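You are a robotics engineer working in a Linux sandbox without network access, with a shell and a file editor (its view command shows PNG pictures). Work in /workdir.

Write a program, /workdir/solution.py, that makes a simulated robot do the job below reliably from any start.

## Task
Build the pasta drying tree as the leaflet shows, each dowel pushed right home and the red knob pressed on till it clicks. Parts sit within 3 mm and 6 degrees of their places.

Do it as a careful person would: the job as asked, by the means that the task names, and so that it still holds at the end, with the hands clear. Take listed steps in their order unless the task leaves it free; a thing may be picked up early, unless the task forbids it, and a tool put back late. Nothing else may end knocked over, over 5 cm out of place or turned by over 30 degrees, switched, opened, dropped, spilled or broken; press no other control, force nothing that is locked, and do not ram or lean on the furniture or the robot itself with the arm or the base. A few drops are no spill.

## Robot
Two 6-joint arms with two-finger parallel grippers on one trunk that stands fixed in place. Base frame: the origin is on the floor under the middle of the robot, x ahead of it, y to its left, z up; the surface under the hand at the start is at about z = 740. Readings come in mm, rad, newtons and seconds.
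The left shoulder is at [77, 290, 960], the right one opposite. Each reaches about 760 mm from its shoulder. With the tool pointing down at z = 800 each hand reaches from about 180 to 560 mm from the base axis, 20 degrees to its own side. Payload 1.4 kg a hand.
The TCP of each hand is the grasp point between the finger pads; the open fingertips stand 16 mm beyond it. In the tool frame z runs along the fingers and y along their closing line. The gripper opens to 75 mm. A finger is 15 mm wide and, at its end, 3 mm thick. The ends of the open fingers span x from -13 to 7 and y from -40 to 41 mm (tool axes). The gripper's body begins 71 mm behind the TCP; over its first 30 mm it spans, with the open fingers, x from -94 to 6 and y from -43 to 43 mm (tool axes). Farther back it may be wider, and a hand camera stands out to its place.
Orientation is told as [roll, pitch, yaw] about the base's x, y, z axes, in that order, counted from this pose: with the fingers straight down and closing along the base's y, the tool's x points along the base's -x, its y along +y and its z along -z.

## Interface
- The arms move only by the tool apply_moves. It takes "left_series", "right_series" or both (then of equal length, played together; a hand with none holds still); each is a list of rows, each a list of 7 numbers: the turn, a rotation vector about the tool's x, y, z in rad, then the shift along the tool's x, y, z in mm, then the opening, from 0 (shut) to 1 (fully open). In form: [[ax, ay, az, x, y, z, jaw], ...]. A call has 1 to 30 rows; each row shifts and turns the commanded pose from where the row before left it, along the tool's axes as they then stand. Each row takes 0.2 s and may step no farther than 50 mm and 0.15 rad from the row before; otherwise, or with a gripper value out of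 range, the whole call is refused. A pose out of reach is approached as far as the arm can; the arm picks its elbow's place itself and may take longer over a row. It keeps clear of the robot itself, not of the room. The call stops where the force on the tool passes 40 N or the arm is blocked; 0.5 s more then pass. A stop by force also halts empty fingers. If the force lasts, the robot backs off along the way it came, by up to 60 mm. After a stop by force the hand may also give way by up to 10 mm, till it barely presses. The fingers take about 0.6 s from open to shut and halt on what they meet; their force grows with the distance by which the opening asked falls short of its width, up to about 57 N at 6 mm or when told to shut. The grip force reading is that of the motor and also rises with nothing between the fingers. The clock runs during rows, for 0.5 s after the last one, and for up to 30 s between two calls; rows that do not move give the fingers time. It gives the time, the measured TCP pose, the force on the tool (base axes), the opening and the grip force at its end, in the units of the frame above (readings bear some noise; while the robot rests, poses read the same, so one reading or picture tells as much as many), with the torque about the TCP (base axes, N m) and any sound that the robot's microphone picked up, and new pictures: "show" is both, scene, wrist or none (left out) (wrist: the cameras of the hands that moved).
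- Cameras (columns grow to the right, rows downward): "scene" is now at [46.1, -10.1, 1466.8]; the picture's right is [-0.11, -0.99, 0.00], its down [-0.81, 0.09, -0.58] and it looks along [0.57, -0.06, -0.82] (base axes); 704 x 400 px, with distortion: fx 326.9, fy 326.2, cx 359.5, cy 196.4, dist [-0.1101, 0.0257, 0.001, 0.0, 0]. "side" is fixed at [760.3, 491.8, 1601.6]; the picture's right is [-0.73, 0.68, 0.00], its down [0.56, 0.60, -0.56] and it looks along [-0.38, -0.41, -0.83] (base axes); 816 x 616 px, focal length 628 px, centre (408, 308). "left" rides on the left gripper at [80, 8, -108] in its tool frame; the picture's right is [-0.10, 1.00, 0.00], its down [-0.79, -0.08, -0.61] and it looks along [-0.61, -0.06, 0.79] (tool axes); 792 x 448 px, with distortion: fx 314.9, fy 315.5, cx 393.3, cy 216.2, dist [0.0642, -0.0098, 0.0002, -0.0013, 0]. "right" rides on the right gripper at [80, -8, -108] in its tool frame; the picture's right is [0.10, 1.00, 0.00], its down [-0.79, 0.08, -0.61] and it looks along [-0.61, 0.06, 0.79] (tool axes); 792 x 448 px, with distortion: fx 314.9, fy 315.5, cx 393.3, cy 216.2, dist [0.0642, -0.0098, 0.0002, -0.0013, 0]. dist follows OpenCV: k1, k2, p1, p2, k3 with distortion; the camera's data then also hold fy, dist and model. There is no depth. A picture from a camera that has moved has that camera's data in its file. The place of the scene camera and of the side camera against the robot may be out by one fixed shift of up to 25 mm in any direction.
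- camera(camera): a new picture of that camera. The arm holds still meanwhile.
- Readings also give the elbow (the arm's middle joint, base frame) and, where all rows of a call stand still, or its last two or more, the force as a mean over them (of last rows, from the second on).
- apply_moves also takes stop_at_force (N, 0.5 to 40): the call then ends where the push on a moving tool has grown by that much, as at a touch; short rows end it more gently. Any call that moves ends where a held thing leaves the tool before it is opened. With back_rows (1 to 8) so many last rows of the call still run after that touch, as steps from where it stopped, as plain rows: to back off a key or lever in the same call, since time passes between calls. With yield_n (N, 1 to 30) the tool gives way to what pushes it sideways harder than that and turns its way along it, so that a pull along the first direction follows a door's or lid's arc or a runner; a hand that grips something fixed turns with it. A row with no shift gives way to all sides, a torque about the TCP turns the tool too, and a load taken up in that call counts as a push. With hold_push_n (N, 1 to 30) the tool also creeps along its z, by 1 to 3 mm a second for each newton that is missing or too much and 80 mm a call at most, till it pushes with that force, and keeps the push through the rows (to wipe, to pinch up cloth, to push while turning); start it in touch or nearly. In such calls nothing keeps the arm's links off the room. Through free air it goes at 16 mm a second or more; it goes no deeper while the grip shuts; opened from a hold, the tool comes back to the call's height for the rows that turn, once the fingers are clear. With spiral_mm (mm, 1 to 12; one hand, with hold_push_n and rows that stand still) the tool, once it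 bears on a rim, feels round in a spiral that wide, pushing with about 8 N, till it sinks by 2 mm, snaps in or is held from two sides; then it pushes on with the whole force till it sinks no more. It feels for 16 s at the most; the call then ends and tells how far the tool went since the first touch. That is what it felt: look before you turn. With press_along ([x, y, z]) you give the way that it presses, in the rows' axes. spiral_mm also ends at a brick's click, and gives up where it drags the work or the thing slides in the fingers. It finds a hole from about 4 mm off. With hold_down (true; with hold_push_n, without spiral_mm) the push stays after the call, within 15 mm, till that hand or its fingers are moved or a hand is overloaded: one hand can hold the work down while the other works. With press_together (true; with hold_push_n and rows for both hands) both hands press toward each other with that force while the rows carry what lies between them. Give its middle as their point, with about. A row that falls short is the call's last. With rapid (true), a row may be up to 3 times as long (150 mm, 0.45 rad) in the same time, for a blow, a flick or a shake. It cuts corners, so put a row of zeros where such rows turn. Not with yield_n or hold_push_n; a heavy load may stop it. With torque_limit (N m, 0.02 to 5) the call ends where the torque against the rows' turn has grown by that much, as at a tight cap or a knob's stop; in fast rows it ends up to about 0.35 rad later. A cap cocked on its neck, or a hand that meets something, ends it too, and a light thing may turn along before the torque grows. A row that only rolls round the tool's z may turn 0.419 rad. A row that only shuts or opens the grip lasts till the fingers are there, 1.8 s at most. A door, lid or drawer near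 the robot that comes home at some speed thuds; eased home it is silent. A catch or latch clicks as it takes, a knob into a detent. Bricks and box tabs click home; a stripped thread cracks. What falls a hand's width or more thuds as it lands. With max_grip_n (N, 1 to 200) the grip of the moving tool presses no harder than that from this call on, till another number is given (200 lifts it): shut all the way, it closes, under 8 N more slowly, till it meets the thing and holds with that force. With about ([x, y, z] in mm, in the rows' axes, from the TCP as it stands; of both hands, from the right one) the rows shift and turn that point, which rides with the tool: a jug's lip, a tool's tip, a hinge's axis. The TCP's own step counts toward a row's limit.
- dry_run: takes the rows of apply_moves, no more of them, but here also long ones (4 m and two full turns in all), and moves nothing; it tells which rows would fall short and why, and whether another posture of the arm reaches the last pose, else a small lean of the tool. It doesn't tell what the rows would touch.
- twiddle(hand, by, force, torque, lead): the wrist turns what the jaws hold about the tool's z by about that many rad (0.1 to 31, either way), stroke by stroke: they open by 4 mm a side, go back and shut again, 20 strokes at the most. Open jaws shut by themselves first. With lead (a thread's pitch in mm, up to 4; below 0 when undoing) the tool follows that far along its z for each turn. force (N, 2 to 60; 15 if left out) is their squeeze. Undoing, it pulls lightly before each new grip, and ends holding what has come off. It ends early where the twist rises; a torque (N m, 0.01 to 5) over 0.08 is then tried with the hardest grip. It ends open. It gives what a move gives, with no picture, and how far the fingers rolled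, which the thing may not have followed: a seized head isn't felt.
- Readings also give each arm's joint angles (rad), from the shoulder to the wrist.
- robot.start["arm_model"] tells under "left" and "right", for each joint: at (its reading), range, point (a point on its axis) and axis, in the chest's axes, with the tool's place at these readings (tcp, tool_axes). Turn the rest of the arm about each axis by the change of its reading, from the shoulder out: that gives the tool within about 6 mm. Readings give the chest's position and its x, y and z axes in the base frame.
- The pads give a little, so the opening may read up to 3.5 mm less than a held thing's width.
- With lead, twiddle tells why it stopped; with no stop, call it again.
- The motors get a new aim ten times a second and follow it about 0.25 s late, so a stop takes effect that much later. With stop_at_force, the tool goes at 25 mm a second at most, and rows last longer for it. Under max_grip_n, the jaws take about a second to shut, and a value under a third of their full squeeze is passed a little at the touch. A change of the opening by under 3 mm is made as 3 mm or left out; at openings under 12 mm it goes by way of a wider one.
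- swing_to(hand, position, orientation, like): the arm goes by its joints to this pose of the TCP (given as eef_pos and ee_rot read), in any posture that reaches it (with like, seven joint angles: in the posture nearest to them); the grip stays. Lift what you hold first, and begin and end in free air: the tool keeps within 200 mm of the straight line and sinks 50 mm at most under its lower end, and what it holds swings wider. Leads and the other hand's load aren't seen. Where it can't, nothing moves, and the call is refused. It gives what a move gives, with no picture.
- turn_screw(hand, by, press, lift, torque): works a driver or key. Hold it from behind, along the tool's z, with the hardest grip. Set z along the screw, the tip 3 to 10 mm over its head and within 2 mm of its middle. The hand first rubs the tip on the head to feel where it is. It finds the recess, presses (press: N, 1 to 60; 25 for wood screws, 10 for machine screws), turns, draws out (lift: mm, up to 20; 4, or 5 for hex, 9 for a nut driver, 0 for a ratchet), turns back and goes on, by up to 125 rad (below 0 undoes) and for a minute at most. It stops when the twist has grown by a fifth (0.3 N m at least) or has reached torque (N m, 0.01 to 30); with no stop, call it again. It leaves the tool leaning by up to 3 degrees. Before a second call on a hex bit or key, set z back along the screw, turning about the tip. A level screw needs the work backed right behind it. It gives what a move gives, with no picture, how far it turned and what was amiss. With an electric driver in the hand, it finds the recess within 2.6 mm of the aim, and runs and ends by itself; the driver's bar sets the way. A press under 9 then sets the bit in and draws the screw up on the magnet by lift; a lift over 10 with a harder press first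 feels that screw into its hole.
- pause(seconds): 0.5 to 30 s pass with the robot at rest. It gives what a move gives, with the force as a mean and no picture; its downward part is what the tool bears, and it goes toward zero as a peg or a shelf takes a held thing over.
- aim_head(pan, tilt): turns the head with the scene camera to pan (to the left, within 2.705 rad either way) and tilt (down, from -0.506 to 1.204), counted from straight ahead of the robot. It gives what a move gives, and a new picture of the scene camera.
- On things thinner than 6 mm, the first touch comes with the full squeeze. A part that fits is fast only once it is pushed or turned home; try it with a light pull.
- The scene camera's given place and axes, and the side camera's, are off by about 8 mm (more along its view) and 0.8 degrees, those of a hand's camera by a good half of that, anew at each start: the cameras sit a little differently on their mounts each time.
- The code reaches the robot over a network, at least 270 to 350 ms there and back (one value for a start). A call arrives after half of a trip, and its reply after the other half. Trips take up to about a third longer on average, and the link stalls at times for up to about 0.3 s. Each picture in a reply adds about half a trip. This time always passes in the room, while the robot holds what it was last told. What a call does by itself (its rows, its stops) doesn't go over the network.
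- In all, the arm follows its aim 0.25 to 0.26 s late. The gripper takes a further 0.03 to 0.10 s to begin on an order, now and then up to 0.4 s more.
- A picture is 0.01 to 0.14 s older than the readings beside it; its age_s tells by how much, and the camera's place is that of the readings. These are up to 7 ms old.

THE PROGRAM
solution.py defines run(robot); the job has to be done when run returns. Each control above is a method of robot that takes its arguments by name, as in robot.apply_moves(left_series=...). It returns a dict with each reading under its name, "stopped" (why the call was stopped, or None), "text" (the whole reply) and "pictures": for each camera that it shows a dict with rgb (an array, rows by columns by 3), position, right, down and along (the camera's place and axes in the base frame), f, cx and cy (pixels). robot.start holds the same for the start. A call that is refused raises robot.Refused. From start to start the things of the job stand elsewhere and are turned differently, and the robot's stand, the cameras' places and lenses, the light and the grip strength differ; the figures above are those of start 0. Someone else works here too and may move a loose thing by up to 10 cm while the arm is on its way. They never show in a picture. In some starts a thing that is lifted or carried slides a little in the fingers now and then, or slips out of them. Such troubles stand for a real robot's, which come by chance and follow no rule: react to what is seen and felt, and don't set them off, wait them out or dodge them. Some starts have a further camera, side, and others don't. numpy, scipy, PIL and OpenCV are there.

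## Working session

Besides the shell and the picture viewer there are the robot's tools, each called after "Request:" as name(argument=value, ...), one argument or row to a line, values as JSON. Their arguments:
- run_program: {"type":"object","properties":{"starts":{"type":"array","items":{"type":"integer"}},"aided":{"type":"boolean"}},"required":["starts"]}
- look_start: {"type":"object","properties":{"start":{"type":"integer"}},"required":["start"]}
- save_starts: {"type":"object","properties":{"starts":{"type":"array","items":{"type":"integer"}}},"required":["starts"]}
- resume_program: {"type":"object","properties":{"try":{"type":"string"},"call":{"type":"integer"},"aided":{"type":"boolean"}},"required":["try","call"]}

Start 0 reads:
clock: 0.0
left_eef_pos: [310.9, 120.4, 966.3]
left_ee_rot: [-0.007, 0.0, -0.002]
left_wrist_force: [-0.6, 0.3, 0.5]
left_moment: [-0.01, -0.01, -0.01]
left_finger_gap: 75.0
left_finger_force: 0.0
left_joint angles: [0.545, 0.278, 0.0, 1.562, 1.299, 1.566, 0.543]
left_elbow: [139.1, 252.1, 1213.8]
right_eef_pos: [309.2, -125.4, 966.2]
right_ee_rot: [0.01, -0.002, 0.003]
right_wrist_force: [0.5, -0.3, 0.5]
right_moment: [0.01, 0.0, 0.02]
right_finger_gap: 75.0
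right_finger_force: 0.1
right_joint angles: [0.534, 0.26, 0.0, 1.585, 1.29, 1.562, 0.531]
right_elbow: [136.0, -255.0, 1215.0]
chest position: [0.0, 0.0, 959.9]
chest axes: [[1.0, 0.0, 0.0], [0.0, 1.0, 0.0], [0.0, 0.0, 1.0]]
head pan, tilt: [-0.11, 0.958]
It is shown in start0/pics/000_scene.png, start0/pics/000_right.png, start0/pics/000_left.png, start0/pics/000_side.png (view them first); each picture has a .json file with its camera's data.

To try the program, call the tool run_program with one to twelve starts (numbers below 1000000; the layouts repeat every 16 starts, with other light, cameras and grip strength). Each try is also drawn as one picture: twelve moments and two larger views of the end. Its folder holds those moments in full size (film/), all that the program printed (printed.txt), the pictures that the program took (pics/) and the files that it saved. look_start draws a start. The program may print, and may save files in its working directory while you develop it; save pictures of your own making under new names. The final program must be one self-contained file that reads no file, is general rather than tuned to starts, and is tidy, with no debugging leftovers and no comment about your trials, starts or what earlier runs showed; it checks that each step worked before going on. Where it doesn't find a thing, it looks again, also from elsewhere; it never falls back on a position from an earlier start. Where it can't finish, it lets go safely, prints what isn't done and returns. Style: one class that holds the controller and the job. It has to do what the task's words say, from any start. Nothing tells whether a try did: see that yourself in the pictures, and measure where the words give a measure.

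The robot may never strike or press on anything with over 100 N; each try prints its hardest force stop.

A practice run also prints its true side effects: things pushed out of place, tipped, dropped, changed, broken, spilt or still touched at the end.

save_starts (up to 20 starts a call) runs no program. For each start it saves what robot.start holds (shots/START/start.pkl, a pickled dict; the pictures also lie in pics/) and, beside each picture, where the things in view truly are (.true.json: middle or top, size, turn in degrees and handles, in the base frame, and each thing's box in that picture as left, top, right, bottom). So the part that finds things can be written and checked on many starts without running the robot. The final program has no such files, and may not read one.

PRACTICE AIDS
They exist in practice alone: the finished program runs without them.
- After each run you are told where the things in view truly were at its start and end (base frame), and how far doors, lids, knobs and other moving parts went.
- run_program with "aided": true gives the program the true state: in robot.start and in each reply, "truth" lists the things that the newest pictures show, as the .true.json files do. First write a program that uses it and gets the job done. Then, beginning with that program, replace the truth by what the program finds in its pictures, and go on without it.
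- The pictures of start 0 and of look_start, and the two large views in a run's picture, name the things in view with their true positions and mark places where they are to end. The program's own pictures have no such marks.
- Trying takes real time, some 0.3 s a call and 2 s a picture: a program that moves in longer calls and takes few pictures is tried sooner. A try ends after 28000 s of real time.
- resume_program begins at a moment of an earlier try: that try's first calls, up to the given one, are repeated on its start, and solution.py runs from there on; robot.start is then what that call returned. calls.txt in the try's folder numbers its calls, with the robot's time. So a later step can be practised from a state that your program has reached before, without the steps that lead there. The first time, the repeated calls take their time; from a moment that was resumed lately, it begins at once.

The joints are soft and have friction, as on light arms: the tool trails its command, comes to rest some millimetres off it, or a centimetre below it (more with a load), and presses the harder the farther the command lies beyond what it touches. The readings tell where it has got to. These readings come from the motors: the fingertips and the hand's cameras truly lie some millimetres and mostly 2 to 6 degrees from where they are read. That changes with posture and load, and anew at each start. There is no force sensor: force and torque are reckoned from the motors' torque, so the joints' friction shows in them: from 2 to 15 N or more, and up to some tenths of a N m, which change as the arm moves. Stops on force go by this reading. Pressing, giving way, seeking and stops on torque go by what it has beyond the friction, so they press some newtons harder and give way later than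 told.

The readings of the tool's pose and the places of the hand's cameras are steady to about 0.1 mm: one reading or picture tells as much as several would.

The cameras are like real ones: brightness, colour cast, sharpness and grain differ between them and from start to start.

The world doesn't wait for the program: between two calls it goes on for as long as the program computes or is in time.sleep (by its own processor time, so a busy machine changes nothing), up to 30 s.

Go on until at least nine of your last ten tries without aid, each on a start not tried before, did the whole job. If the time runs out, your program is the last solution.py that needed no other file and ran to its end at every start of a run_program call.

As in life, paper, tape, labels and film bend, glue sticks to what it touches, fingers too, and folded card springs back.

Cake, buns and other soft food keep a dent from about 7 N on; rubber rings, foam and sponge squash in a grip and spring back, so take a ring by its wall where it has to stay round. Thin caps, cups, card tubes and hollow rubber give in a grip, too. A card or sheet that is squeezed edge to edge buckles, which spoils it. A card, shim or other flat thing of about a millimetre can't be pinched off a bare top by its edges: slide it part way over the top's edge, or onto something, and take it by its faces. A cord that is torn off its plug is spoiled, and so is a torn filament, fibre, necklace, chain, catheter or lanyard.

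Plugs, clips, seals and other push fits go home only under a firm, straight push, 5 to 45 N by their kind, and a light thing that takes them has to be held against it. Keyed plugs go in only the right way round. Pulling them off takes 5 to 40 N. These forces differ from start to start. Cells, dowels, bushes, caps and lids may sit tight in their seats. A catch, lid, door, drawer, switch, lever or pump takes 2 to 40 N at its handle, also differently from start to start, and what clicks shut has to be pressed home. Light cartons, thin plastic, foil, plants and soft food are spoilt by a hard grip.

```bash
cd /workdir; ls -laR . | head -50; for f in start0/pics/*.json; do echo $f; cat $f; echo; done; nproc; free -g; python3 -V; pip list 2>/dev/null
```

```text
.:
total 16
drwxr-xr-x  4 agent agent 4096 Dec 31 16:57 .
drwxr-xr-x 22 root  root  4096 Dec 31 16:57 ..
drwxr-xr-x  2 agent agent 4096 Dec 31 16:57 pics
drwxr-xr-x  3 agent agent 4096 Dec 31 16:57 start0

./pics:
total 8
drwxr-xr-x 2 agent agent 4096 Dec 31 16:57 .
drwxr-xr-x 4 agent agent 4096 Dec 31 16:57 ..

./start0:
total 12
drwxr-xr-x 3 agent agent 4096 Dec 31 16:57 .
drwxr-xr-x 4 agent agent 4096 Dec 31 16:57 ..
drwxr-xr-x 2 agent agent 4096 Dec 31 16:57 pics

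./start0/pics:
total 1980
drwxr-xr-x 2 agent agent   4096 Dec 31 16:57 .
drwxr-xr-x 3 agent agent   4096 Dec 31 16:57 ..
-rw-r--r-- 1 agent agent    277 Jan  1  1970 000_left.json
-rw-r--r-- 1 agent agent 457155 Jan  1  1970 000_left.png
-rw-r--r-- 1 agent agent    275 Jan  1  1970 000_right.json
-rw-r--r-- 1 agent agent 438635 Jan  1  1970 000_right.png
-rw-r--r-- 1 agent agent    269 Jan  1  1970 000_scene.json
-rw-r--r-- 1 agent agent 393983 Jan  1  1970 000_scene.png
-rw-r--r-- 1 agent agent    196 Jan  1  1970 000_side.json
-rw-r--r-- 1 agent agent 702909 Jan  1  1970 000_side.png
start0/pics/000_left.json
{"position": [231.7, 130.2, 1075.0], "right": [0.0976, 0.9952, -0.0077], "down": [0.7873, -0.0725, 0.6123], "along": [0.6088, -0.0657, -0.7906], "f": 314.9, "cx": 393.3, "cy": 216.2, "fy": 315.5, "dist": [0.0642, -0.0098, 0.0002, -0.0013, 0], "model": "radial", "age_s": 0.025}
start0/pics/000_right.json
{"position": [229.4, -135.0, 1074.4], "right": [-0.102, 0.9947, 0.0089], "down": [0.7861, 0.0751, 0.6136], "along": [0.6097, 0.0695, -0.7896], "f": 314.9, "cx": 393.3, "cy": 216.2, "fy": 315.5, "dist": [0.0642, -0.0098, 0.0002, -0.0013, 0], "model": "radial", "age_s": 0.046}
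start0/pics/000_scene.json
{"position": [46.1, -10.1, 1466.8], "right": [-0.1093, -0.994, 0.0], "down": [-0.8129, 0.0894, -0.5756], "along": [0.5721, -0.0629, -0.8178], "f": 326.9, "cx": 359.5, "cy": 196.4, "fy": 326.2, "dist": [-0.1101, 0.0257, 0.001, 0.0, 0], "model": "radial", "age_s": 0.025}
start0/pics/000_side.json
{"position": [760.3, 491.8, 1601.6], "right": [-0.7302, 0.6833, 0.0], "down": [0.5646, 0.6034, -0.5631], "along": [-0.3848, -0.4112, -0.8264], "f": 627.5, "cx": 408.0, "cy": 308.0, "age_s": 0.041}
2
               total        used        free      shared  buff/cache   available
Mem:               3           0           3           0           0           3
Swap:              0           0           0
Python 3.13.15
```

View /workdir/start0/pics/000_scene.png

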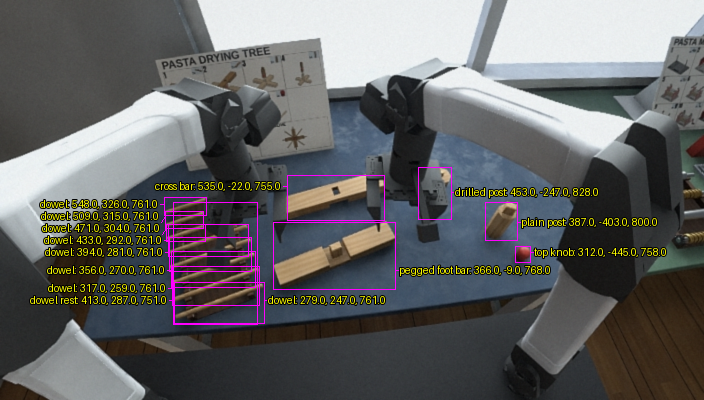

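View /workdir/start0/pics/000_right.png

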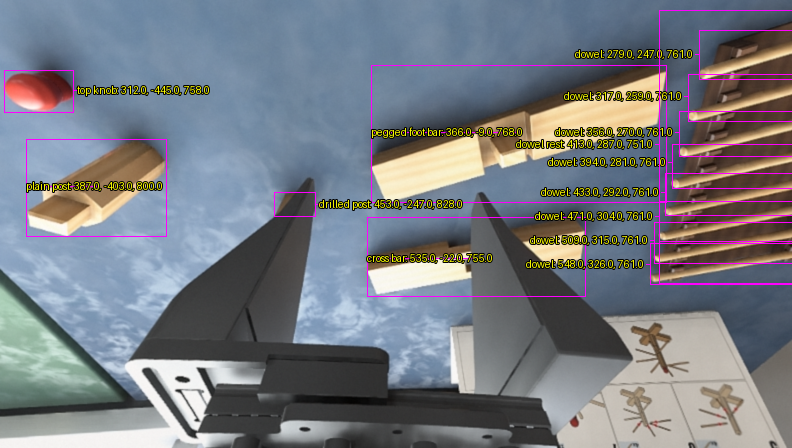

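View /workdir/start0/pics/000_left.png

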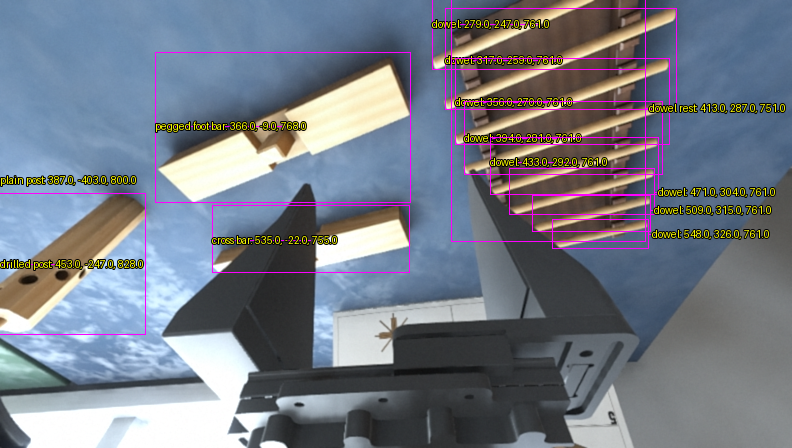

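View /workdir/start0/pics/000_side.png

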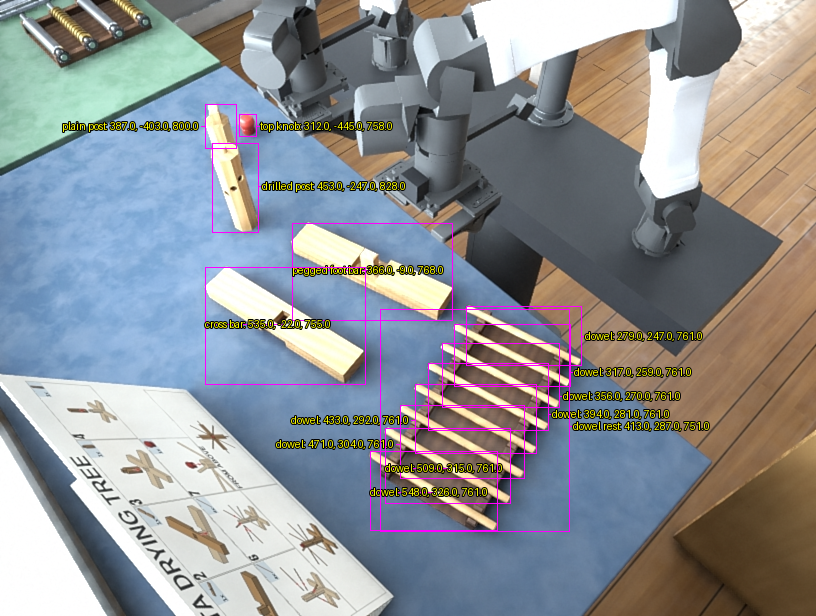

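Request:
save_starts(
  starts=[0,1,2,3,4,5,6,7,8,9,10,11,12,13,14,15],
)

```text
shots/0: start.pkl, pics/000_scene.true.json, pics/000_right.true.json, pics/000_left.true.json, pics/000_side.true.json
shots/1: start.pkl, pics/000_scene.true.json, pics/000_right.true.json, pics/000_left.true.json, pics/000_side.true.json
shots/2: start.pkl, pics/000_scene.true.json, pics/000_right.true.json, pics/000_left.true.json, pics/000_side.true.json
shots/3: start.pkl, pics/000_scene.true.json, pics/000_right.true.json, pics/000_left.true.json, pics/000_side.true.json
shots/4: start.pkl, pics/000_scene.true.json, pics/000_right.true.json, pics/000_left.true.json, pics/000_side.true.json
shots/5: start.pkl, pics/000_scene.true.json, pics/000_right.true.json, pics/000_left.true.json, pics/000_side.true.json
shots/6: start.pkl, pics/000_scene.true.json, pics/000_right.true.json, pics/000_left.true.json, pics/000_side.true.json
shots/7: start.pkl, pics/000_scene.true.json, pics/000_right.true.json, pics/000_left.true.json, pics/000_side.true.json
shots/8: start.pkl, pics/000_scene.true.json, pics/000_right.true.json, pics/000_left.true.json, pics/000_side.true.json
shots/9: start.pkl, pics/000_scene.true.json, pics/000_right.true.json, pics/000_left.true.json, pics/000_side.true.json
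shots/10: start.pkl, pics/000_scene.true.json, pics/000_right.true.json, pics/000_left.true.json, pics/000_side.true.json
shots/11: start.pkl, pics/000_scene.true.json, pics/000_right.true.json, pics/000_left.true.json, pics/000_side.true.json
shots/12: start.pkl, pics/000_scene.true.json, pics/000_right.true.json, pics/000_left.true.json, pics/000_side.true.json
shots/13: start.pkl, pics/000_scene.true.json, pics/000_right.true.json, pics/000_left.true.json, pics/000_side.true.json
shots/14: start.pkl, pics/000_scene.true.json, pics/000_right.true.json, pics/000_left.true.json, pics/000_side.true.json
shots/15: start.pkl, pics/000_scene.true.json, pics/000_right.true.json, pics/000_left.true.json, pics/000_side.true.json
```

```bash
cd /workdir; ls -R shots | head -40; cat shots/0/pics/*scene.true.json; python3 -c "
import numpy, scipy, cv2, PIL; print(numpy.__version__, scipy.__version__, cv2.__version__, PIL.__version__)
try:
  import matplotlib; print(matplotlib.__version__)
except Exception as e: print(e)
"
```

```text
shots:
0
1
10
11
12
13
14
15
2
3
4
5
6
7
8
9

shots/0:
pics
start.pkl

shots/0/pics:
000_left.json
000_left.png
000_left.true.json
000_right.json
000_right.png
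000_right.true.json
000_scene.json
000_scene.png
000_scene.true.json
000_side.json
000_side.png
000_side.true.json

shots/1:
pics
start.pkl

{"time_s": 0.0, "things": [{"name": "pegged foot bar", "centre": [366.0, -9.0, 768.0], "size": [280.0, 50.0, 56.0], "yaw": 108.0, "tilt": 0, "foot_top_z": [740.0, 796.0], "box": [273, 222, 395, 289]}, {"name": "cross bar", "centre": [535.0, -22.0, 755.0], "size": [50.0, 280.0, 30.0], "yaw": -167.0, "tilt": 0, "foot_top_z": [740.0, 770.0], "box": [287, 175, 384, 220]}, {"name": "plain post", "centre": [387.0, -403.0, 800.0], "size": [40.0, 40.0, 121.0], "yaw": 62.0, "tilt": 0, "foot_top_z": [740.0, 861.0], "box": [485, 202, 517, 240]}, {"name": "drilled post", "centre": [453.0, -247.0, 828.0], "size": [40.0, 40.0, 177.0], "yaw": -32.0, "tilt": 0, "foot_top_z": [740.0, 917.0], "box": [418, 167, 451, 219]}, {"name": "dowel", "centre": [279.0, 247.0, 761.0], "size": [190.0, 10.0, 10.0], "yaw": -74.0, "tilt": 0, "foot_top_z": [756.0, 766.0], "box": [174, 282, 264, 323]}, {"name": "dowel", "centre": [317.0, 259.0, 761.0], "size": [190.0, 10.0, 10.0], "yaw": -74.0, "tilt": 0, "foot_top_z": [756.0, 766.0], "box": [172, 266, 259, 305]}, {"name": "dowel", "centre": [356.0, 270.0, 761.0], "size": [190.0, 10.0, 10.0], "yaw": -74.0, "tilt": 0, "foot_top_z": [756.0, 766.0], "box": [171, 251, 255, 287]}, {"name": "dowel", "centre": [394.0, 281.0, 761.0], "size": [190.0, 10.0, 10.0], "yaw": -74.0, "tilt": 0, "foot_top_z": [756.0, 766.0], "box": [169, 237, 251, 271]}, {"name": "dowel", "centre": [433.0, 292.0, 761.0], "size": [190.0, 10.0, 10.0], "yaw": -74.0, "tilt": 0, "foot_top_z": [756.0, 766.0], "box": [168, 224, 248, 256]}, {"name": "dowel", "centre": [471.0, 304.0, 761.0], "size": [190.0, 10.0, 10.0], "yaw": -74.0, "tilt": 0, "foot_top_z": [756.0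, 766.0], "box": [166, 224, 205, 241]}, {"name": "dowel", "centre": [509.0, 315.0, 761.0], "size": [190.0, 10.0, 10.0], "yaw": -74.0, "tilt": 0, "foot_top_z": [756.0, 766.0], "box": [165, 211, 203, 228]}, {"name": "dowel", "centre": [548.0, 326.0, 761.0], "size": [190.0, 10.0, 10.0], "yaw": -74.0, "tilt": 0, "foot_top_z": [756.0, 766.0], "box": [164, 197, 206, 215]}, {"name": "top knob", "centre": [312.0, -445.0, 758.0], "size": [31.0, 31.0, 37.0], "yaw": -168.0, "tilt": 0, "foot_top_z": [740.0, 777.0], "box": [515, 246, 530, 262]}, {"name": "dowel rest", "centre": [413.0, 287.0, 751.0], "size": [144.0, 308.0, 23.0], "yaw": -74.0, "tilt": 0, "foot_top_z": [740.0, 763.0], "box": [173, 202, 257, 324]}]}2.3.5 1.16.1 4.12.0 12.3.0
No module named 'matplotlib'
```

```bash
cd /workdir; cat > /tmp/a.py <<'E'
import json,pickle,glob
import numpy as np
for s in range(16):
    T={}
    for f in glob.glob(f'shots/{s}/pics/*.true.json'):
        for t in json.load(open(f))['things']:
            T[(t['name'],tuple(t['centre']))]=t
    st=pickle.load(open(f'shots/{s}/start.pkl','rb'))
    print('==',s,list(st['pictures']))
    nd=0
    for k in sorted(T):
        t=T[k]
        if t['name']=='dowel':
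            nd+=1
            if nd>1: continue
        print('  ',t['name'],t['centre'],t['size'],t['yaw'],t['foot_top_z'],{a:b for a,b in t.items() if a not in('name','centre','size','yaw','tilt','foot_top_z','box')})
    print('   nd',nd)
st=pickle.load(open(f'shots/0/start.pkl','rb'))
for k,v in st.items():
    if k=='pictures':
        for c,p in v.items(): print(c,{a:(b if a!='rgb' else b.shape) for a,b in p.items()})
    else: print(k,repr(v))
E
python3 /tmp/a.py
```

```text
== 0 ['scene', 'right', 'left', 'side']
   cross bar [535.0, -22.0, 755.0] [50.0, 280.0, 30.0] -167.0 [740.0, 770.0] {}
   dowel [279.0, 247.0, 761.0] [190.0, 10.0, 10.0] -74.0 [756.0, 766.0] {}
   dowel rest [413.0, 287.0, 751.0] [144.0, 308.0, 23.0] -74.0 [740.0, 763.0] {}
   drilled post [453.0, -247.0, 828.0] [40.0, 40.0, 177.0] -32.0 [740.0, 917.0] {}
   pegged foot bar [366.0, -9.0, 768.0] [280.0, 50.0, 56.0] 108.0 [740.0, 796.0] {}
   plain post [387.0, -403.0, 800.0] [40.0, 40.0, 121.0] 62.0 [740.0, 861.0] {}
   top knob [312.0, -445.0, 758.0] [31.0, 31.0, 37.0] -168.0 [740.0, 777.0] {}
   nd 8
== 1 ['scene', 'right', 'left', 'side']
   cross bar [467.0, -266.0, 755.0] [50.0, 280.0, 30.0] -76.0 [740.0, 770.0] {}
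   dowel [291.0, 371.0, 761.0] [190.0, 10.0, 10.0] -91.0 [756.0, 766.0] {}
   dowel rest [431.0, 370.0, 751.0] [144.0, 308.0, 23.0] -91.0 [740.0, 763.0] {}
   drilled post [354.0, -466.0, 828.0] [40.0, 40.0, 177.0] 68.0 [740.0, 917.0] {}
   pegged foot bar [466.0, 67.0, 768.0] [280.0, 50.0, 56.0] -33.0 [740.0, 796.0] {}
   plain post [271.0, -322.0, 800.0] [40.0, 40.0, 121.0] 74.0 [740.0, 861.0] {}
   top knob [452.0, -373.0, 758.0] [31.0, 31.0, 37.0] 156.0 [740.0, 777.0] {}
   nd 8
== 2 ['scene', 'right', 'left', 'side']
   cross bar [250.0, -438.0, 755.0] [50.0, 280.0, 30.0] 145.0 [740.0, 770.0] {}
   dowel [211.0, 246.0, 761.0] [190.0, 10.0, 10.0] -94.0 [756.0, 766.0] {}
   dowel rest [350.0, 236.0, 751.0] [144.0, 308.0, 23.0] -94.0 [740.0, 763.0] {}
   drilled post [299.0, -237.0, 828.0] [40.0, 40.0, 177.0] 173.0 [740.0, 917.0] {}
   pegged foot bar [437.0, -69.0, 768.0] [280.0, 50.0, 56.0] -46.0 [740.0, 796.0] {}
   plain post [260.0, 64.0, 800.0] [40.0, 40.0, 121.0] 20.0 [740.0, 861.0] {}
   top knob [213.0, -96.0, 758.0] [31.0, 31.0, 37.0] 90.0 [740.0, 777.0] {}
   nd 8
== 3 ['scene', 'right', 'left', 'side']
   cross bar [499.0, -200.0, 755.0] [50.0, 280.0, 30.0] -93.0 [740.0, 770.0] {}
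   dowel [398.0, 262.0, 761.0] [190.0, 10.0, 10.0] -118.0 [756.0, 766.0] {}
   dowel rest [522.0, 196.0, 751.0] [144.0, 308.0, 23.0] -118.0 [740.0, 763.0] {}
   drilled post [440.0, -300.0, 828.0] [40.0, 40.0, 177.0] -176.0 [740.0, 917.0] {}
   pegged foot bar [566.0, -100.0, 768.0] [280.0, 50.0, 56.0] 171.0 [740.0, 796.0] {}
   plain post [534.0, -441.0, 800.0] [40.0, 40.0, 121.0] 28.0 [740.0, 861.0] {}
   top knob [343.0, -54.0, 758.0] [31.0, 31.0, 37.0] -114.0 [740.0, 777.0] {}
   nd 8
== 4 ['scene', 'right', 'left', 'side']
   cross bar [238.0, 52.0, 755.0] [50.0, 280.0, 30.0] -178.0 [740.0, 770.0] {}
   dowel [216.0, 374.0, 761.0] [190.0, 10.0, 10.0] -96.0 [756.0, 766.0] {}
   dowel rest [355.0, 360.0, 751.0] [144.0, 308.0, 23.0] -96.0 [740.0, 763.0] {}
   drilled post [319.0, -350.0, 828.0] [40.0, 40.0, 177.0] -95.0 [740.0, 917.0] {}
   pegged foot bar [643.0, -41.0, 768.0] [280.0, 50.0, 56.0] 90.0 [740.0, 796.0] {}
   plain post [414.0, -80.0, 800.0] [40.0, 40.0, 121.0] 30.0 [740.0, 861.0] {}
   top knob [301.0, -256.0, 758.0] [31.0, 31.0, 37.0] -10.0 [740.0, 777.0] {}
   nd 8
== 5 ['scene', 'right', 'left', 'side']
   cross bar [473.0, -514.0, 755.0] [50.0, 280.0, 30.0] -83.0 [740.0, 770.0] {}
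   dowel [252.0, 282.0, 761.0] [190.0, 10.0, 10.0] -90.0 [756.0, 766.0] {}
   dowel rest [392.0, 283.0, 751.0] [144.0, 308.0, 23.0] -90.0 [740.0, 763.0] {}
   drilled post [519.0, -66.0, 828.0] [40.0, 40.0, 177.0] -115.0 [740.0, 917.0] {}
   leaflet [703.0, 183.0, 873.0] [420.0, 193.0, 265.0] -101.0 [740.0, 1005.0] {}
   pegged foot bar [428.0, -106.0, 768.0] [280.0, 50.0, 56.0] -83.0 [740.0, 796.0] {}
   plain post [284.0, -148.0, 800.0] [40.0, 40.0, 121.0] 38.0 [740.0, 861.0] {}
   top knob [230.0, -371.0, 758.0] [31.0, 31.0, 37.0] -88.0 [740.0, 777.0] {}
   nd 8
== 6 ['scene', 'right', 'left', 'side']
   cross bar [440.0, -501.0, 755.0] [50.0, 280.0, 30.0] -94.0 [740.0, 770.0] {}
   dowel [386.0, 144.0, 761.0] [190.0, 10.0, 10.0] -75.0 [756.0, 766.0] {}
   dowel rest [521.0, 180.0, 751.0] [144.0, 308.0, 23.0] -75.0 [740.0, 763.0] {}
   drilled post [457.0, -355.0, 828.0] [40.0, 40.0, 177.0] -178.0 [740.0, 917.0] {}
   pegged foot bar [488.0, -121.0, 768.0] [280.0, 50.0, 56.0] 106.0 [740.0, 796.0] {}
   plain post [641.0, -268.0, 800.0] [40.0, 40.0, 121.0] 68.0 [740.0, 861.0] {}
   top knob [374.0, -306.0, 758.0] [31.0, 31.0, 37.0] -54.0 [740.0, 777.0] {}
   nd 8
== 7 ['scene', 'right', 'left', 'side']
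   cross bar [511.0, -222.0, 755.0] [50.0, 280.0, 30.0] -117.0 [740.0, 770.0] {}
   dowel [233.0, 371.0, 761.0] [190.0, 10.0, 10.0] -94.0 [756.0, 766.0] {}
   dowel rest [372.0, 362.0, 751.0] [144.0, 308.0, 23.0] -94.0 [740.0, 763.0] {}
   drilled post [236.0, -247.0, 828.0] [40.0, 40.0, 177.0] -137.0 [740.0, 917.0] {}
   pegged foot bar [445.0, 172.0, 768.0] [280.0, 50.0, 56.0] -161.0 [740.0, 796.0] {}
   plain post [289.0, 24.0, 800.0] [40.0, 40.0, 121.0] -126.0 [740.0, 861.0] {}
   top knob [360.0, -371.0, 758.0] [31.0, 31.0, 37.0] 38.0 [740.0, 777.0] {}
   nd 8
== 8 ['scene', 'right', 'left', 'side']
   cross bar [452.0, -124.0, 755.0] [50.0, 280.0, 30.0] -95.0 [740.0, 770.0] {}
   dowel [254.0, 418.0, 761.0] [190.0, 10.0, 10.0] -90.0 [756.0, 766.0] {}
   dowel rest [394.0, 419.0, 751.0] [144.0, 308.0, 23.0] -90.0 [740.0, 763.0] {}
   drilled post [442.0, -274.0, 828.0] [40.0, 40.0, 177.0] -148.0 [740.0, 917.0] {}
   pegged foot bar [345.0, 106.0, 768.0] [280.0, 50.0, 56.0] -87.0 [740.0, 796.0] {}
   plain post [239.0, 40.0, 800.0] [40.0, 40.0, 121.0] 87.0 [740.0, 861.0] {}
   top knob [222.0, -304.0, 758.0] [31.0, 31.0, 37.0] -100.0 [740.0, 777.0] {}
   nd 8
== 9 ['scene', 'right', 'left', 'side']
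   cross bar [713.0, 8.0, 755.0] [50.0, 280.0, 30.0] -1.0 [740.0, 770.0] {}
   dowel [376.0, 413.0, 761.0] [190.0, 10.0, 10.0] -93.0 [756.0, 766.0] {}
   dowel rest [516.0, 406.0, 751.0] [144.0, 308.0, 23.0] -93.0 [740.0, 763.0] {}
   drilled post [556.0, 20.0, 828.0] [40.0, 40.0, 177.0] 64.0 [740.0, 917.0] {}
   pegged foot bar [490.0, 253.0, 768.0] [280.0, 50.0, 56.0] 176.0 [740.0, 796.0] {}
   plain post [473.0, -77.0, 800.0] [40.0, 40.0, 121.0] 16.0 [740.0, 861.0] {}
   top knob [353.0, 1.0, 758.0] [31.0, 31.0, 37.0] -107.0 [740.0, 777.0] {}
   nd 8
== 10 ['scene', 'right', 'left', 'side']
   cross bar [456.0, -114.0, 755.0] [50.0, 280.0, 30.0] -153.0 [740.0, 770.0] {}
   dowel [325.0, 392.0, 761.0] [190.0, 10.0, 10.0] -103.0 [756.0, 766.0] {}
   dowel rest [461.0, 359.0, 751.0] [144.0, 308.0, 23.0] -103.0 [740.0, 763.0] {}
   drilled post [269.0, -208.0, 828.0] [40.0, 40.0, 177.0] -80.0 [740.0, 917.0] {}
   pegged foot bar [610.0, 108.0, 768.0] [280.0, 50.0, 56.0] -162.0 [740.0, 796.0] {}
   plain post [400.0, 165.0, 800.0] [40.0, 40.0, 121.0] -64.0 [740.0, 861.0] {}
   top knob [364.0, -323.0, 758.0] [31.0, 31.0, 37.0] -161.0 [740.0, 777.0] {}
   nd 8
== 11 ['scene', 'right', 'left', 'side']
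   cross bar [304.0, -257.0, 755.0] [50.0, 280.0, 30.0] -171.0 [740.0, 770.0] {}
   dowel [335.0, 422.0, 761.0] [190.0, 10.0, 10.0] -110.0 [756.0, 766.0] {}
   dowel rest [466.0, 374.0, 751.0] [144.0, 308.0, 23.0] -110.0 [740.0, 763.0] {}
   drilled post [565.0, -70.0, 828.0] [40.0, 40.0, 177.0] -4.0 [740.0, 917.0] {}
   pegged foot bar [585.0, -194.0, 768.0] [280.0, 50.0, 56.0] -6.0 [740.0, 796.0] {}
   plain post [407.0, -93.0, 800.0] [40.0, 40.0, 121.0] 93.0 [740.0, 861.0] {}
   top knob [431.0, -295.0, 758.0] [31.0, 31.0, 37.0] 6.0 [740.0, 777.0] {}
   nd 8
== 12 ['scene', 'right', 'left', 'side']
   cross bar [582.0, -138.0, 755.0] [50.0, 280.0, 30.0] 176.0 [740.0, 770.0] {}
   dowel [278.0, 427.0, 761.0] [190.0, 10.0, 10.0] -104.0 [756.0, 766.0] {}
   dowel rest [414.0, 393.0, 751.0] [144.0, 308.0, 23.0] -104.0 [740.0, 763.0] {}
   drilled post [303.0, -93.0, 828.0] [40.0, 40.0, 177.0] -100.0 [740.0, 917.0] {}
   leaflet [715.0, 295.0, 873.0] [420.0, 193.0, 265.0] -93.0 [740.0, 1005.0] {}
   pegged foot bar [382.0, 135.0, 768.0] [280.0, 50.0, 56.0] 135.0 [740.0, 796.0] {}
   plain post [240.0, -167.0, 800.0] [40.0, 40.0, 121.0] -77.0 [740.0, 861.0] {}
   top knob [411.0, -214.0, 758.0] [31.0, 31.0, 37.0] -150.0 [740.0, 777.0] {}
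   nd 8
== 13 ['scene', 'right', 'left', 'side']
   cross bar [232.0, 102.0, 755.0] [50.0, 280.0, 30.0] -172.0 [740.0, 770.0] {}
   dowel [239.0, 438.0, 761.0] [190.0, 10.0, 10.0] -85.0 [756.0, 766.0] {}
   dowel rest [378.0, 451.0, 751.0] [144.0, 308.0, 23.0] -85.0 [740.0, 763.0] {}
   drilled post [421.0, -121.0, 828.0] [40.0, 40.0, 177.0] 178.0 [740.0, 917.0] {}
   pegged foot bar [446.0, 132.0, 768.0] [280.0, 50.0, 56.0] -158.0 [740.0, 796.0] {}
   plain post [350.0, -288.0, 800.0] [40.0, 40.0, 121.0] 79.0 [740.0, 861.0] {}
   top knob [279.0, -185.0, 758.0] [31.0, 31.0, 37.0] -66.0 [740.0, 777.0] {}
   nd 8
== 14 ['scene', 'right', 'left', 'side']
   cross bar [695.0, -25.0, 755.0] [50.0, 280.0, 30.0] 39.0 [740.0, 770.0] {}
   dowel [363.0, 466.0, 761.0] [190.0, 10.0, 10.0] -101.0 [756.0, 766.0] {}
   dowel rest [501.0, 439.0, 751.0] [144.0, 308.0, 23.0] -101.0 [740.0, 763.0] {}
   drilled post [581.0, -225.0, 828.0] [40.0, 40.0, 177.0] -35.0 [740.0, 917.0] {}
   pegged foot bar [416.0, -83.0, 768.0] [280.0, 50.0, 56.0] -149.0 [740.0, 796.0] {}
   plain post [376.0, -235.0, 800.0] [40.0, 40.0, 121.0] 158.0 [740.0, 861.0] {}
   top knob [441.0, -403.0, 758.0] [31.0, 31.0, 37.0] -134.0 [740.0, 777.0] {}
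   nd 8
== 15 ['scene', 'right', 'left', 'side']
   cross bar [313.0, 97.0, 755.0] [50.0, 280.0, 30.0] -179.0 [740.0, 770.0] {}
   dowel [249.0, 500.0, 761.0] [190.0, 10.0, 10.0] -101.0 [756.0, 766.0] {}
   dowel rest [387.0, 475.0, 751.0] [144.0, 308.0, 23.0] -101.0 [740.0, 763.0] {}
   drilled post [241.0, -149.0, 828.0] [40.0, 40.0, 177.0] 12.0 [740.0, 917.0] {}
   pegged foot bar [544.0, -7.0, 768.0] [280.0, 50.0, 56.0] 5.0 [740.0, 796.0] {}
   plain post [405.0, -103.0, 800.0] [40.0, 40.0, 121.0] -32.0 [740.0, 861.0] {}
   top knob [309.0, -200.0, 758.0] [31.0, 31.0, 37.0] 113.0 [740.0, 777.0] {}
   nd 8
stopped None
text 'clock: 0.0\nleft_eef_pos: [310.9, 120.4, 966.3]\nleft_ee_rot: [-0.007, 0.0, -0.002]\nleft_wrist_force: [-0.6, 0.3, 0.5]\nleft_moment: [-0.01, -0.01, -0.01]\nleft_finger_gap: 75.0\nleft_finger_force: 0.0\nleft_joint angles: [0.545, 0.278, 0.0, 1.562, 1.299, 1.566, 0.543]\nleft_elbow: [139.1, 252.1, 1213.8]\nright_eef_pos: [309.2, -125.4, 966.2]\nright_ee_rot: [0.01, -0.002, 0.003]\nright_wrist_force: [0.5, -0.3, 0.5]\nright_moment: [0.01, 0.0, 0.02]\nright_finger_gap: 75.0\nright_finger_force: 0.1\nright_joint angles: [0.534, 0.26, 0.0, 1.585, 1.29, 1.562, 0.531]\nright_elbow: [136.0, -255.0, 1215.0]\nchest position: [0.0, 0.0, 959.9]\nchest axes: [[1.0, 0.0, 0.0], [0.0, 1.0, 0.0], [0.0, 0.0, 1.0]]\nhead pan, tilt: [-0.11, 0.958]'
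clock 0.0
left_eef_pos [310.9, 120.4, 966.3]
left_ee_rot [-0.007, 0.0, -0.002]
left_wrist_force [-0.6, 0.3, 0.5]
left_moment [-0.01, -0.01, -0.01]
left_finger_gap 75.0
left_finger_force 0.0
left_joint angles [0.545, 0.278, 0.0, 1.562, 1.299, 1.566, 0.543]
left_elbow [139.1, 252.1, 1213.8]
right_eef_pos [309.2, -125.4, 966.2]
right_ee_rot [0.01, -0.002, 0.003]
right_wrist_force [0.5, -0.3, 0.5]
right_moment [0.01, 0.0, 0.02]
right_finger_gap 75.0
right_finger_force 0.1
right_joint angles [0.534, 0.26, 0.0, 1.585, 1.29, 1.562, 0.531]
right_elbow [136.0, -255.0, 1215.0]
chest position [0.0, 0.0, 959.9]
chest axes [[1.0, 0.0, 0.0], [0.0, 1.0, 0.0], [0.0, 0.0, 1.0]]
head pan, tilt [-0.11, 0.958]
scene {'position': array([  46.1,  -10.1, 1466.8]), 'right': array([-0.1093, -0.994 ,  0.    ]), 'down': array([-0.8129,  0.0894, -0.5756]), 'along': array([ 0.5721, -0.0629, -0.8178]), 'f': 326.9, 'cx': 359.5, 'cy': 196.4, 'fy': 326.2, 'dist': array([-0.1101,  0.0257,  0.001 ,  0.    ,  0.    ]), 'model': 'radial', 'age_s': 0.025, 'rgb': (400, 704, 3)}
right {'position': array([ 229.4, -135. , 1074.4]), 'right': array([-0.102 ,  0.9947,  0.0089]), 'down': array([0.7861, 0.0751, 0.6136]), 'along': array([ 0.6097,  0.0695, -0.7896]), 'f': 314.9, 'cx': 393.3, 'cy': 216.2, 'fy': 315.5, 'dist': array([ 0.0642, -0.0098,  0.0002, -0.0013,  0.    ]), 'model': 'radial', 'age_s': 0.046, 'rgb': (448, 792, 3)}
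left {'position': array([ 231.7,  130.2, 1075. ]), 'right': array([ 0.0976,  0.9952, -0.0077]), 'down': array([ 0.7873, -0.0725,  0.6123]), 'along': array([ 0.6088, -0.0657, -0.7906]), 'f': 314.9, 'cx': 393.3, 'cy': 216.2, 'fy': 315.5, 'dist': array([ 0.0642, -0.0098,  0.0002, -0.0013,  0.    ]), 'model': 'radial', 'age_s': 0.025, 'rgb': (448, 792, 3)}
side {'position': array([ 760.3,  491.8, 1601.6]), 'right': array([-0.7302,  0.6833,  0.    ]), 'down': array([ 0.5646,  0.6034, -0.5631]), 'along': array([-0.3848, -0.4112, -0.8264]), 'f': 627.5, 'cx': 408.0, 'cy': 308.0, 'age_s': 0.041, 'rgb': (616, 816, 3)}
arm_model {'left': {'at': [0.54419, 0.27751, 0.0, 1.56242, 1.29887, 1.56486, 0.54332], 'range': [[-2.58309, 3.01942], [-1.53589, 2.05949], [0.0, 0.0], [0.03491, 3.05433], [-1.53589, 1.53589], [0.03491, 3.10669], [-2.05949, 2.05949]], 'point': [[60.0, 300.0, -40.9], [77.1, 289.6, 0.0], [77.1, 289.6, 0.0], [139.0, 252.2, 253.9], [354.7, 121.6, 246.6], [388.7, 101.1, 172.7], [354.9, 121.3, 137.3]], 'axis': [[0.0, 0.0, -1.0], [0.5178, 0.8555, 0.0], [0.0, 0.0, 0.0], [0.5178, 0.8555, 0.0], [0.5178, 0.8555, 0.0], [0.8555, -0.5178, 0.0029], [0.0006, 0.0065, 1.0]], 'slides': [False, False, False, False, False, False, False], 'tcp': [310.8, 120.5, 6.3], 'tool_axes': [[-1.0, 0.0009, 0.0006], [0.0009, 1.0, -0.0065], [-0.0006, -0.0065, -1.0]]}, 'right': {'at': [0.5339, 0.26005, 0.0, 1.58511, 1.29067, 1.56277, 0.53041], 'range': [[-2.58309, 3.01942], [-1.53589, 2.05949], [0.0, 0.0], [0.03491, 3.05433], [-1.53589, 1.53589], [0.03491, 3.10669], [-2.05949, 2.05949]], 'point': [[60.0, -300.0, -40.9], [77.2, -289.8, 0.0], [77.2, -289.8, 0.0], [135.6, -255.3, 255.1], [352.6, -127.0, 246.5], [387.0, -106.7, 172.7], [353.1, -126.4, 137.2]], 'axis': [[0.0, 0.0, 1.0], [-0.5089, 0.8608, 0.0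], [0.0, 0.0, 0.0], [-0.5089, 0.8608, 0.0], [-0.5089, 0.8608, 0.0], [-0.8608, -0.5089, -0.0057], [0.0009, 0.0098, -1.0]], 'slides': [False, False, False, False, False, False, False], 'tcp': [309.2, -125.3, 6.2], 'tool_axes': [[-1.0, -0.0036, -0.0009], [-0.0036, 0.9999, 0.0098], [0.0009, 0.0098, -1.0]]}}
```

```bash
cd /workdir; cat > /tmp/a.py <<'E'
from PIL import Image
W=Image.new('RGB',(704*3,400*3))
import sys
for j,rng in enumerate([range(0,9),range(7,16)]):
  for i,s in enumerate(rng):
    W.paste(Image.open(f'shots/{s}/pics/000_scene.png'),(704*(i%3),400*(i//3)))
  W.save(f'/tmp/m{j}.png')
E
python3 /tmp/a.py
```

```text
(no output)
```

View /tmp/m0.png

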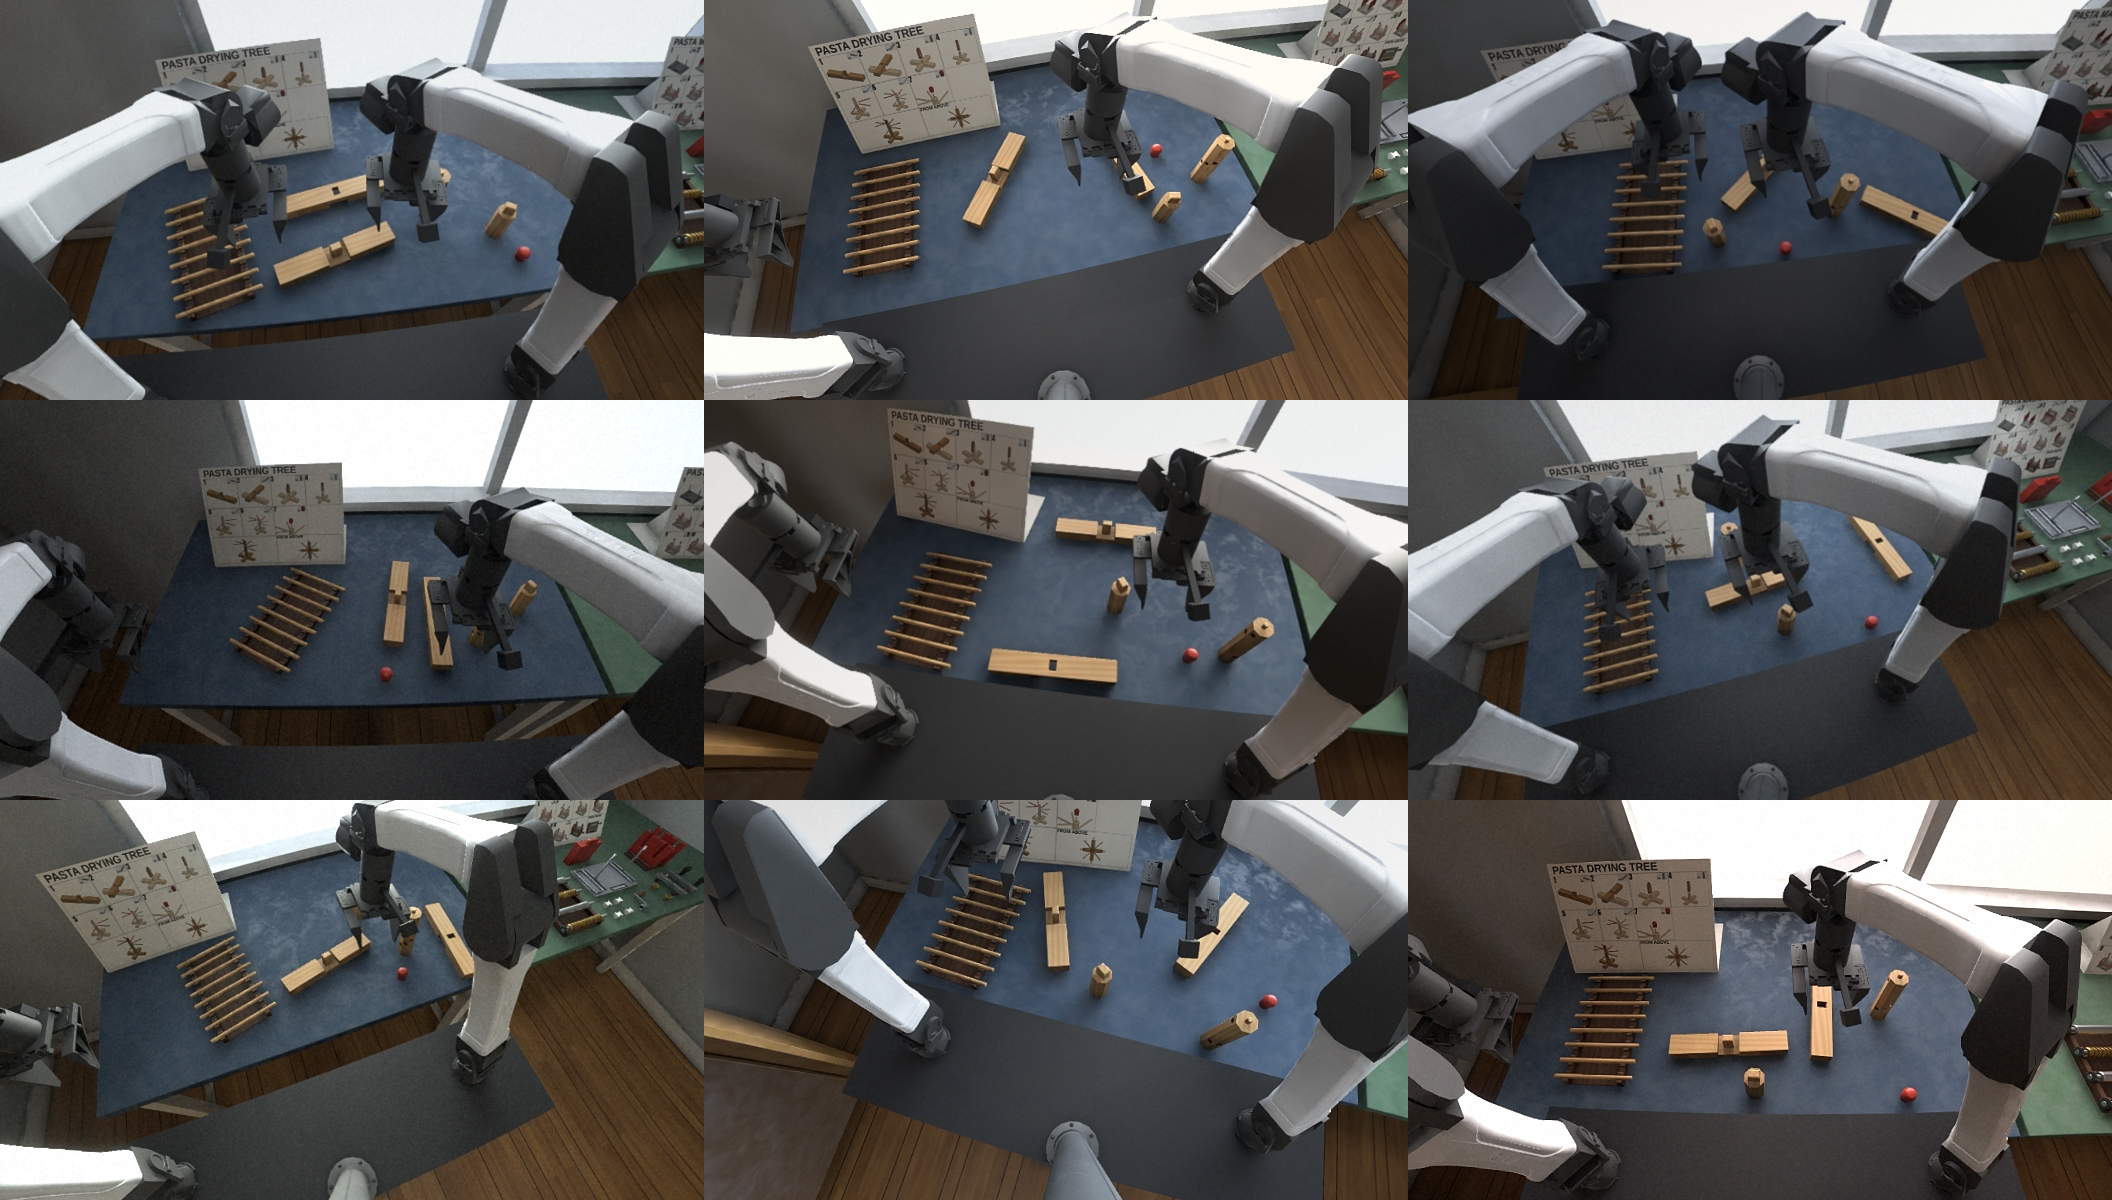

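```bash
cd /workdir; cat > /tmp/a.py <<'E'
from PIL import Image
W=Image.new('RGB',(704*3,400*3))
for i,s in enumerate(range(9,16)):
    W.paste(Image.open(f'shots/{s}/pics/000_scene.png'),(704*(i%3),400*(i//3)))
W.save(f'/tmp/m1.png')
import json
for s in range(16):
    d=json.load(open(f'shots/{s}/pics/000_side.json'));print(s,d['position'],d['along'],d['f'])
    d=json.load(open(f'shots/{s}/pics/000_scene.json'));print('   ',d['position'],d['along'],d['f'])
im=Image.open('shots/1/pics/000_scene.png').crop((90,0,320,170)).resize((230*6,170*6),Image.LANCZOS); im.save('/tmp/l.png')
E
python3 /tmp/a.py
```

```text
0 [760.3, 491.8, 1601.6] [-0.3848, -0.4112, -0.8264] 627.5
    [46.1, -10.1, 1466.8] [0.5721, -0.0629, -0.8178] 326.9
1 [649.3, 773.1, 1410.0] [-0.2772, -0.7318, -0.6226] 544.9
    [28.9, -16.9, 1452.7] [0.4214, -0.0954, -0.9018] 296.4
2 [-247.6, 565.8, 2061.9] [0.4441, -0.3112, -0.8402] 846.2
    [29.3, -10.7, 1452.1] [0.4217, -0.06, -0.9048] 290.6
3 [256.1, 568.8, 1630.5] [0.2593, -0.5458, -0.7968] 716.3
    [49.2, -0.7, 1469.6] [0.5994, -0.0043, -0.8004] 311.4
4 [-526.7, -1013.2, 1914.9] [0.4881, 0.6409, -0.5925] 846.2
    [35.0, 10.6, 1456.5] [0.4715, 0.0616, -0.8797] 315.5
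5 [178.9, 1009.9, 1602.7] [0.1882, -0.7619, -0.6197] 846.2
    [33.7, -21.8, 1457.3] [0.4671, -0.1273, -0.875] 280.9
6 [780.1, 689.8, 1543.5] [-0.3049, -0.5982, -0.7411] 529.0
    [28.5, -28.9, 1455.0] [0.4287, -0.1664, -0.888] 284.5
7 [812.5, -346.8, 1581.4] [-0.4837, 0.3659, -0.7951] 643.4
    [20.4, 17.8, 1447.1] [0.35, 0.0939, -0.932] 313.6
8 [60.2, -349.0, 1673.3] [0.3206, 0.3982, -0.8594] 583.3
    [41.8, 1.1, 1462.0] [0.5315, 0.0069, -0.847] 314.3
9 [902.6, -727.5, 1591.6] [-0.3016, 0.7246, -0.6197] 846.2
    [39.7, 24.8, 1463.2] [0.5224, 0.1511, -0.8392] 329.9
10 [820.7, -387.4, 1645.0] [-0.3817, 0.4955, -0.7803] 752.9
    [37.8, 3.7, 1458.4] [0.495, 0.0218, -0.8686] 351.8
11 [800.7, 644.3, 1634.3] [-0.3447, -0.4197, -0.8396] 587.2
    [43.9, -6.1, 1464.1] [0.5505, -0.0373, -0.834] 343.8
12 [580.6, -616.2, 1375.2] [-0.2729, 0.7142, -0.6445] 659.8
    [27.6, 26.2, 1453.7] [0.418, 0.1489, -0.8962] 329.5
13 [609.0, 671.3, 1681.0] [-0.248, -0.4331, -0.8666] 543.6
    [31.7, 18.7, 1455.1] [0.4473, 0.1074, -0.8879] 305.2
14 [831.8, 768.0, 1574.6] [-0.3745, -0.5104, -0.7741] 554.8
    [47.8, 13.9, 1469.2] [0.5899, 0.0874, -0.8027] 304.5
15 [119.2, -682.8, 1849.2] [0.1648, 0.629, -0.7598] 846.2
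    [27.1, 30.8, 1454.6] [0.4188, 0.1766, -0.8907] 357.3
```

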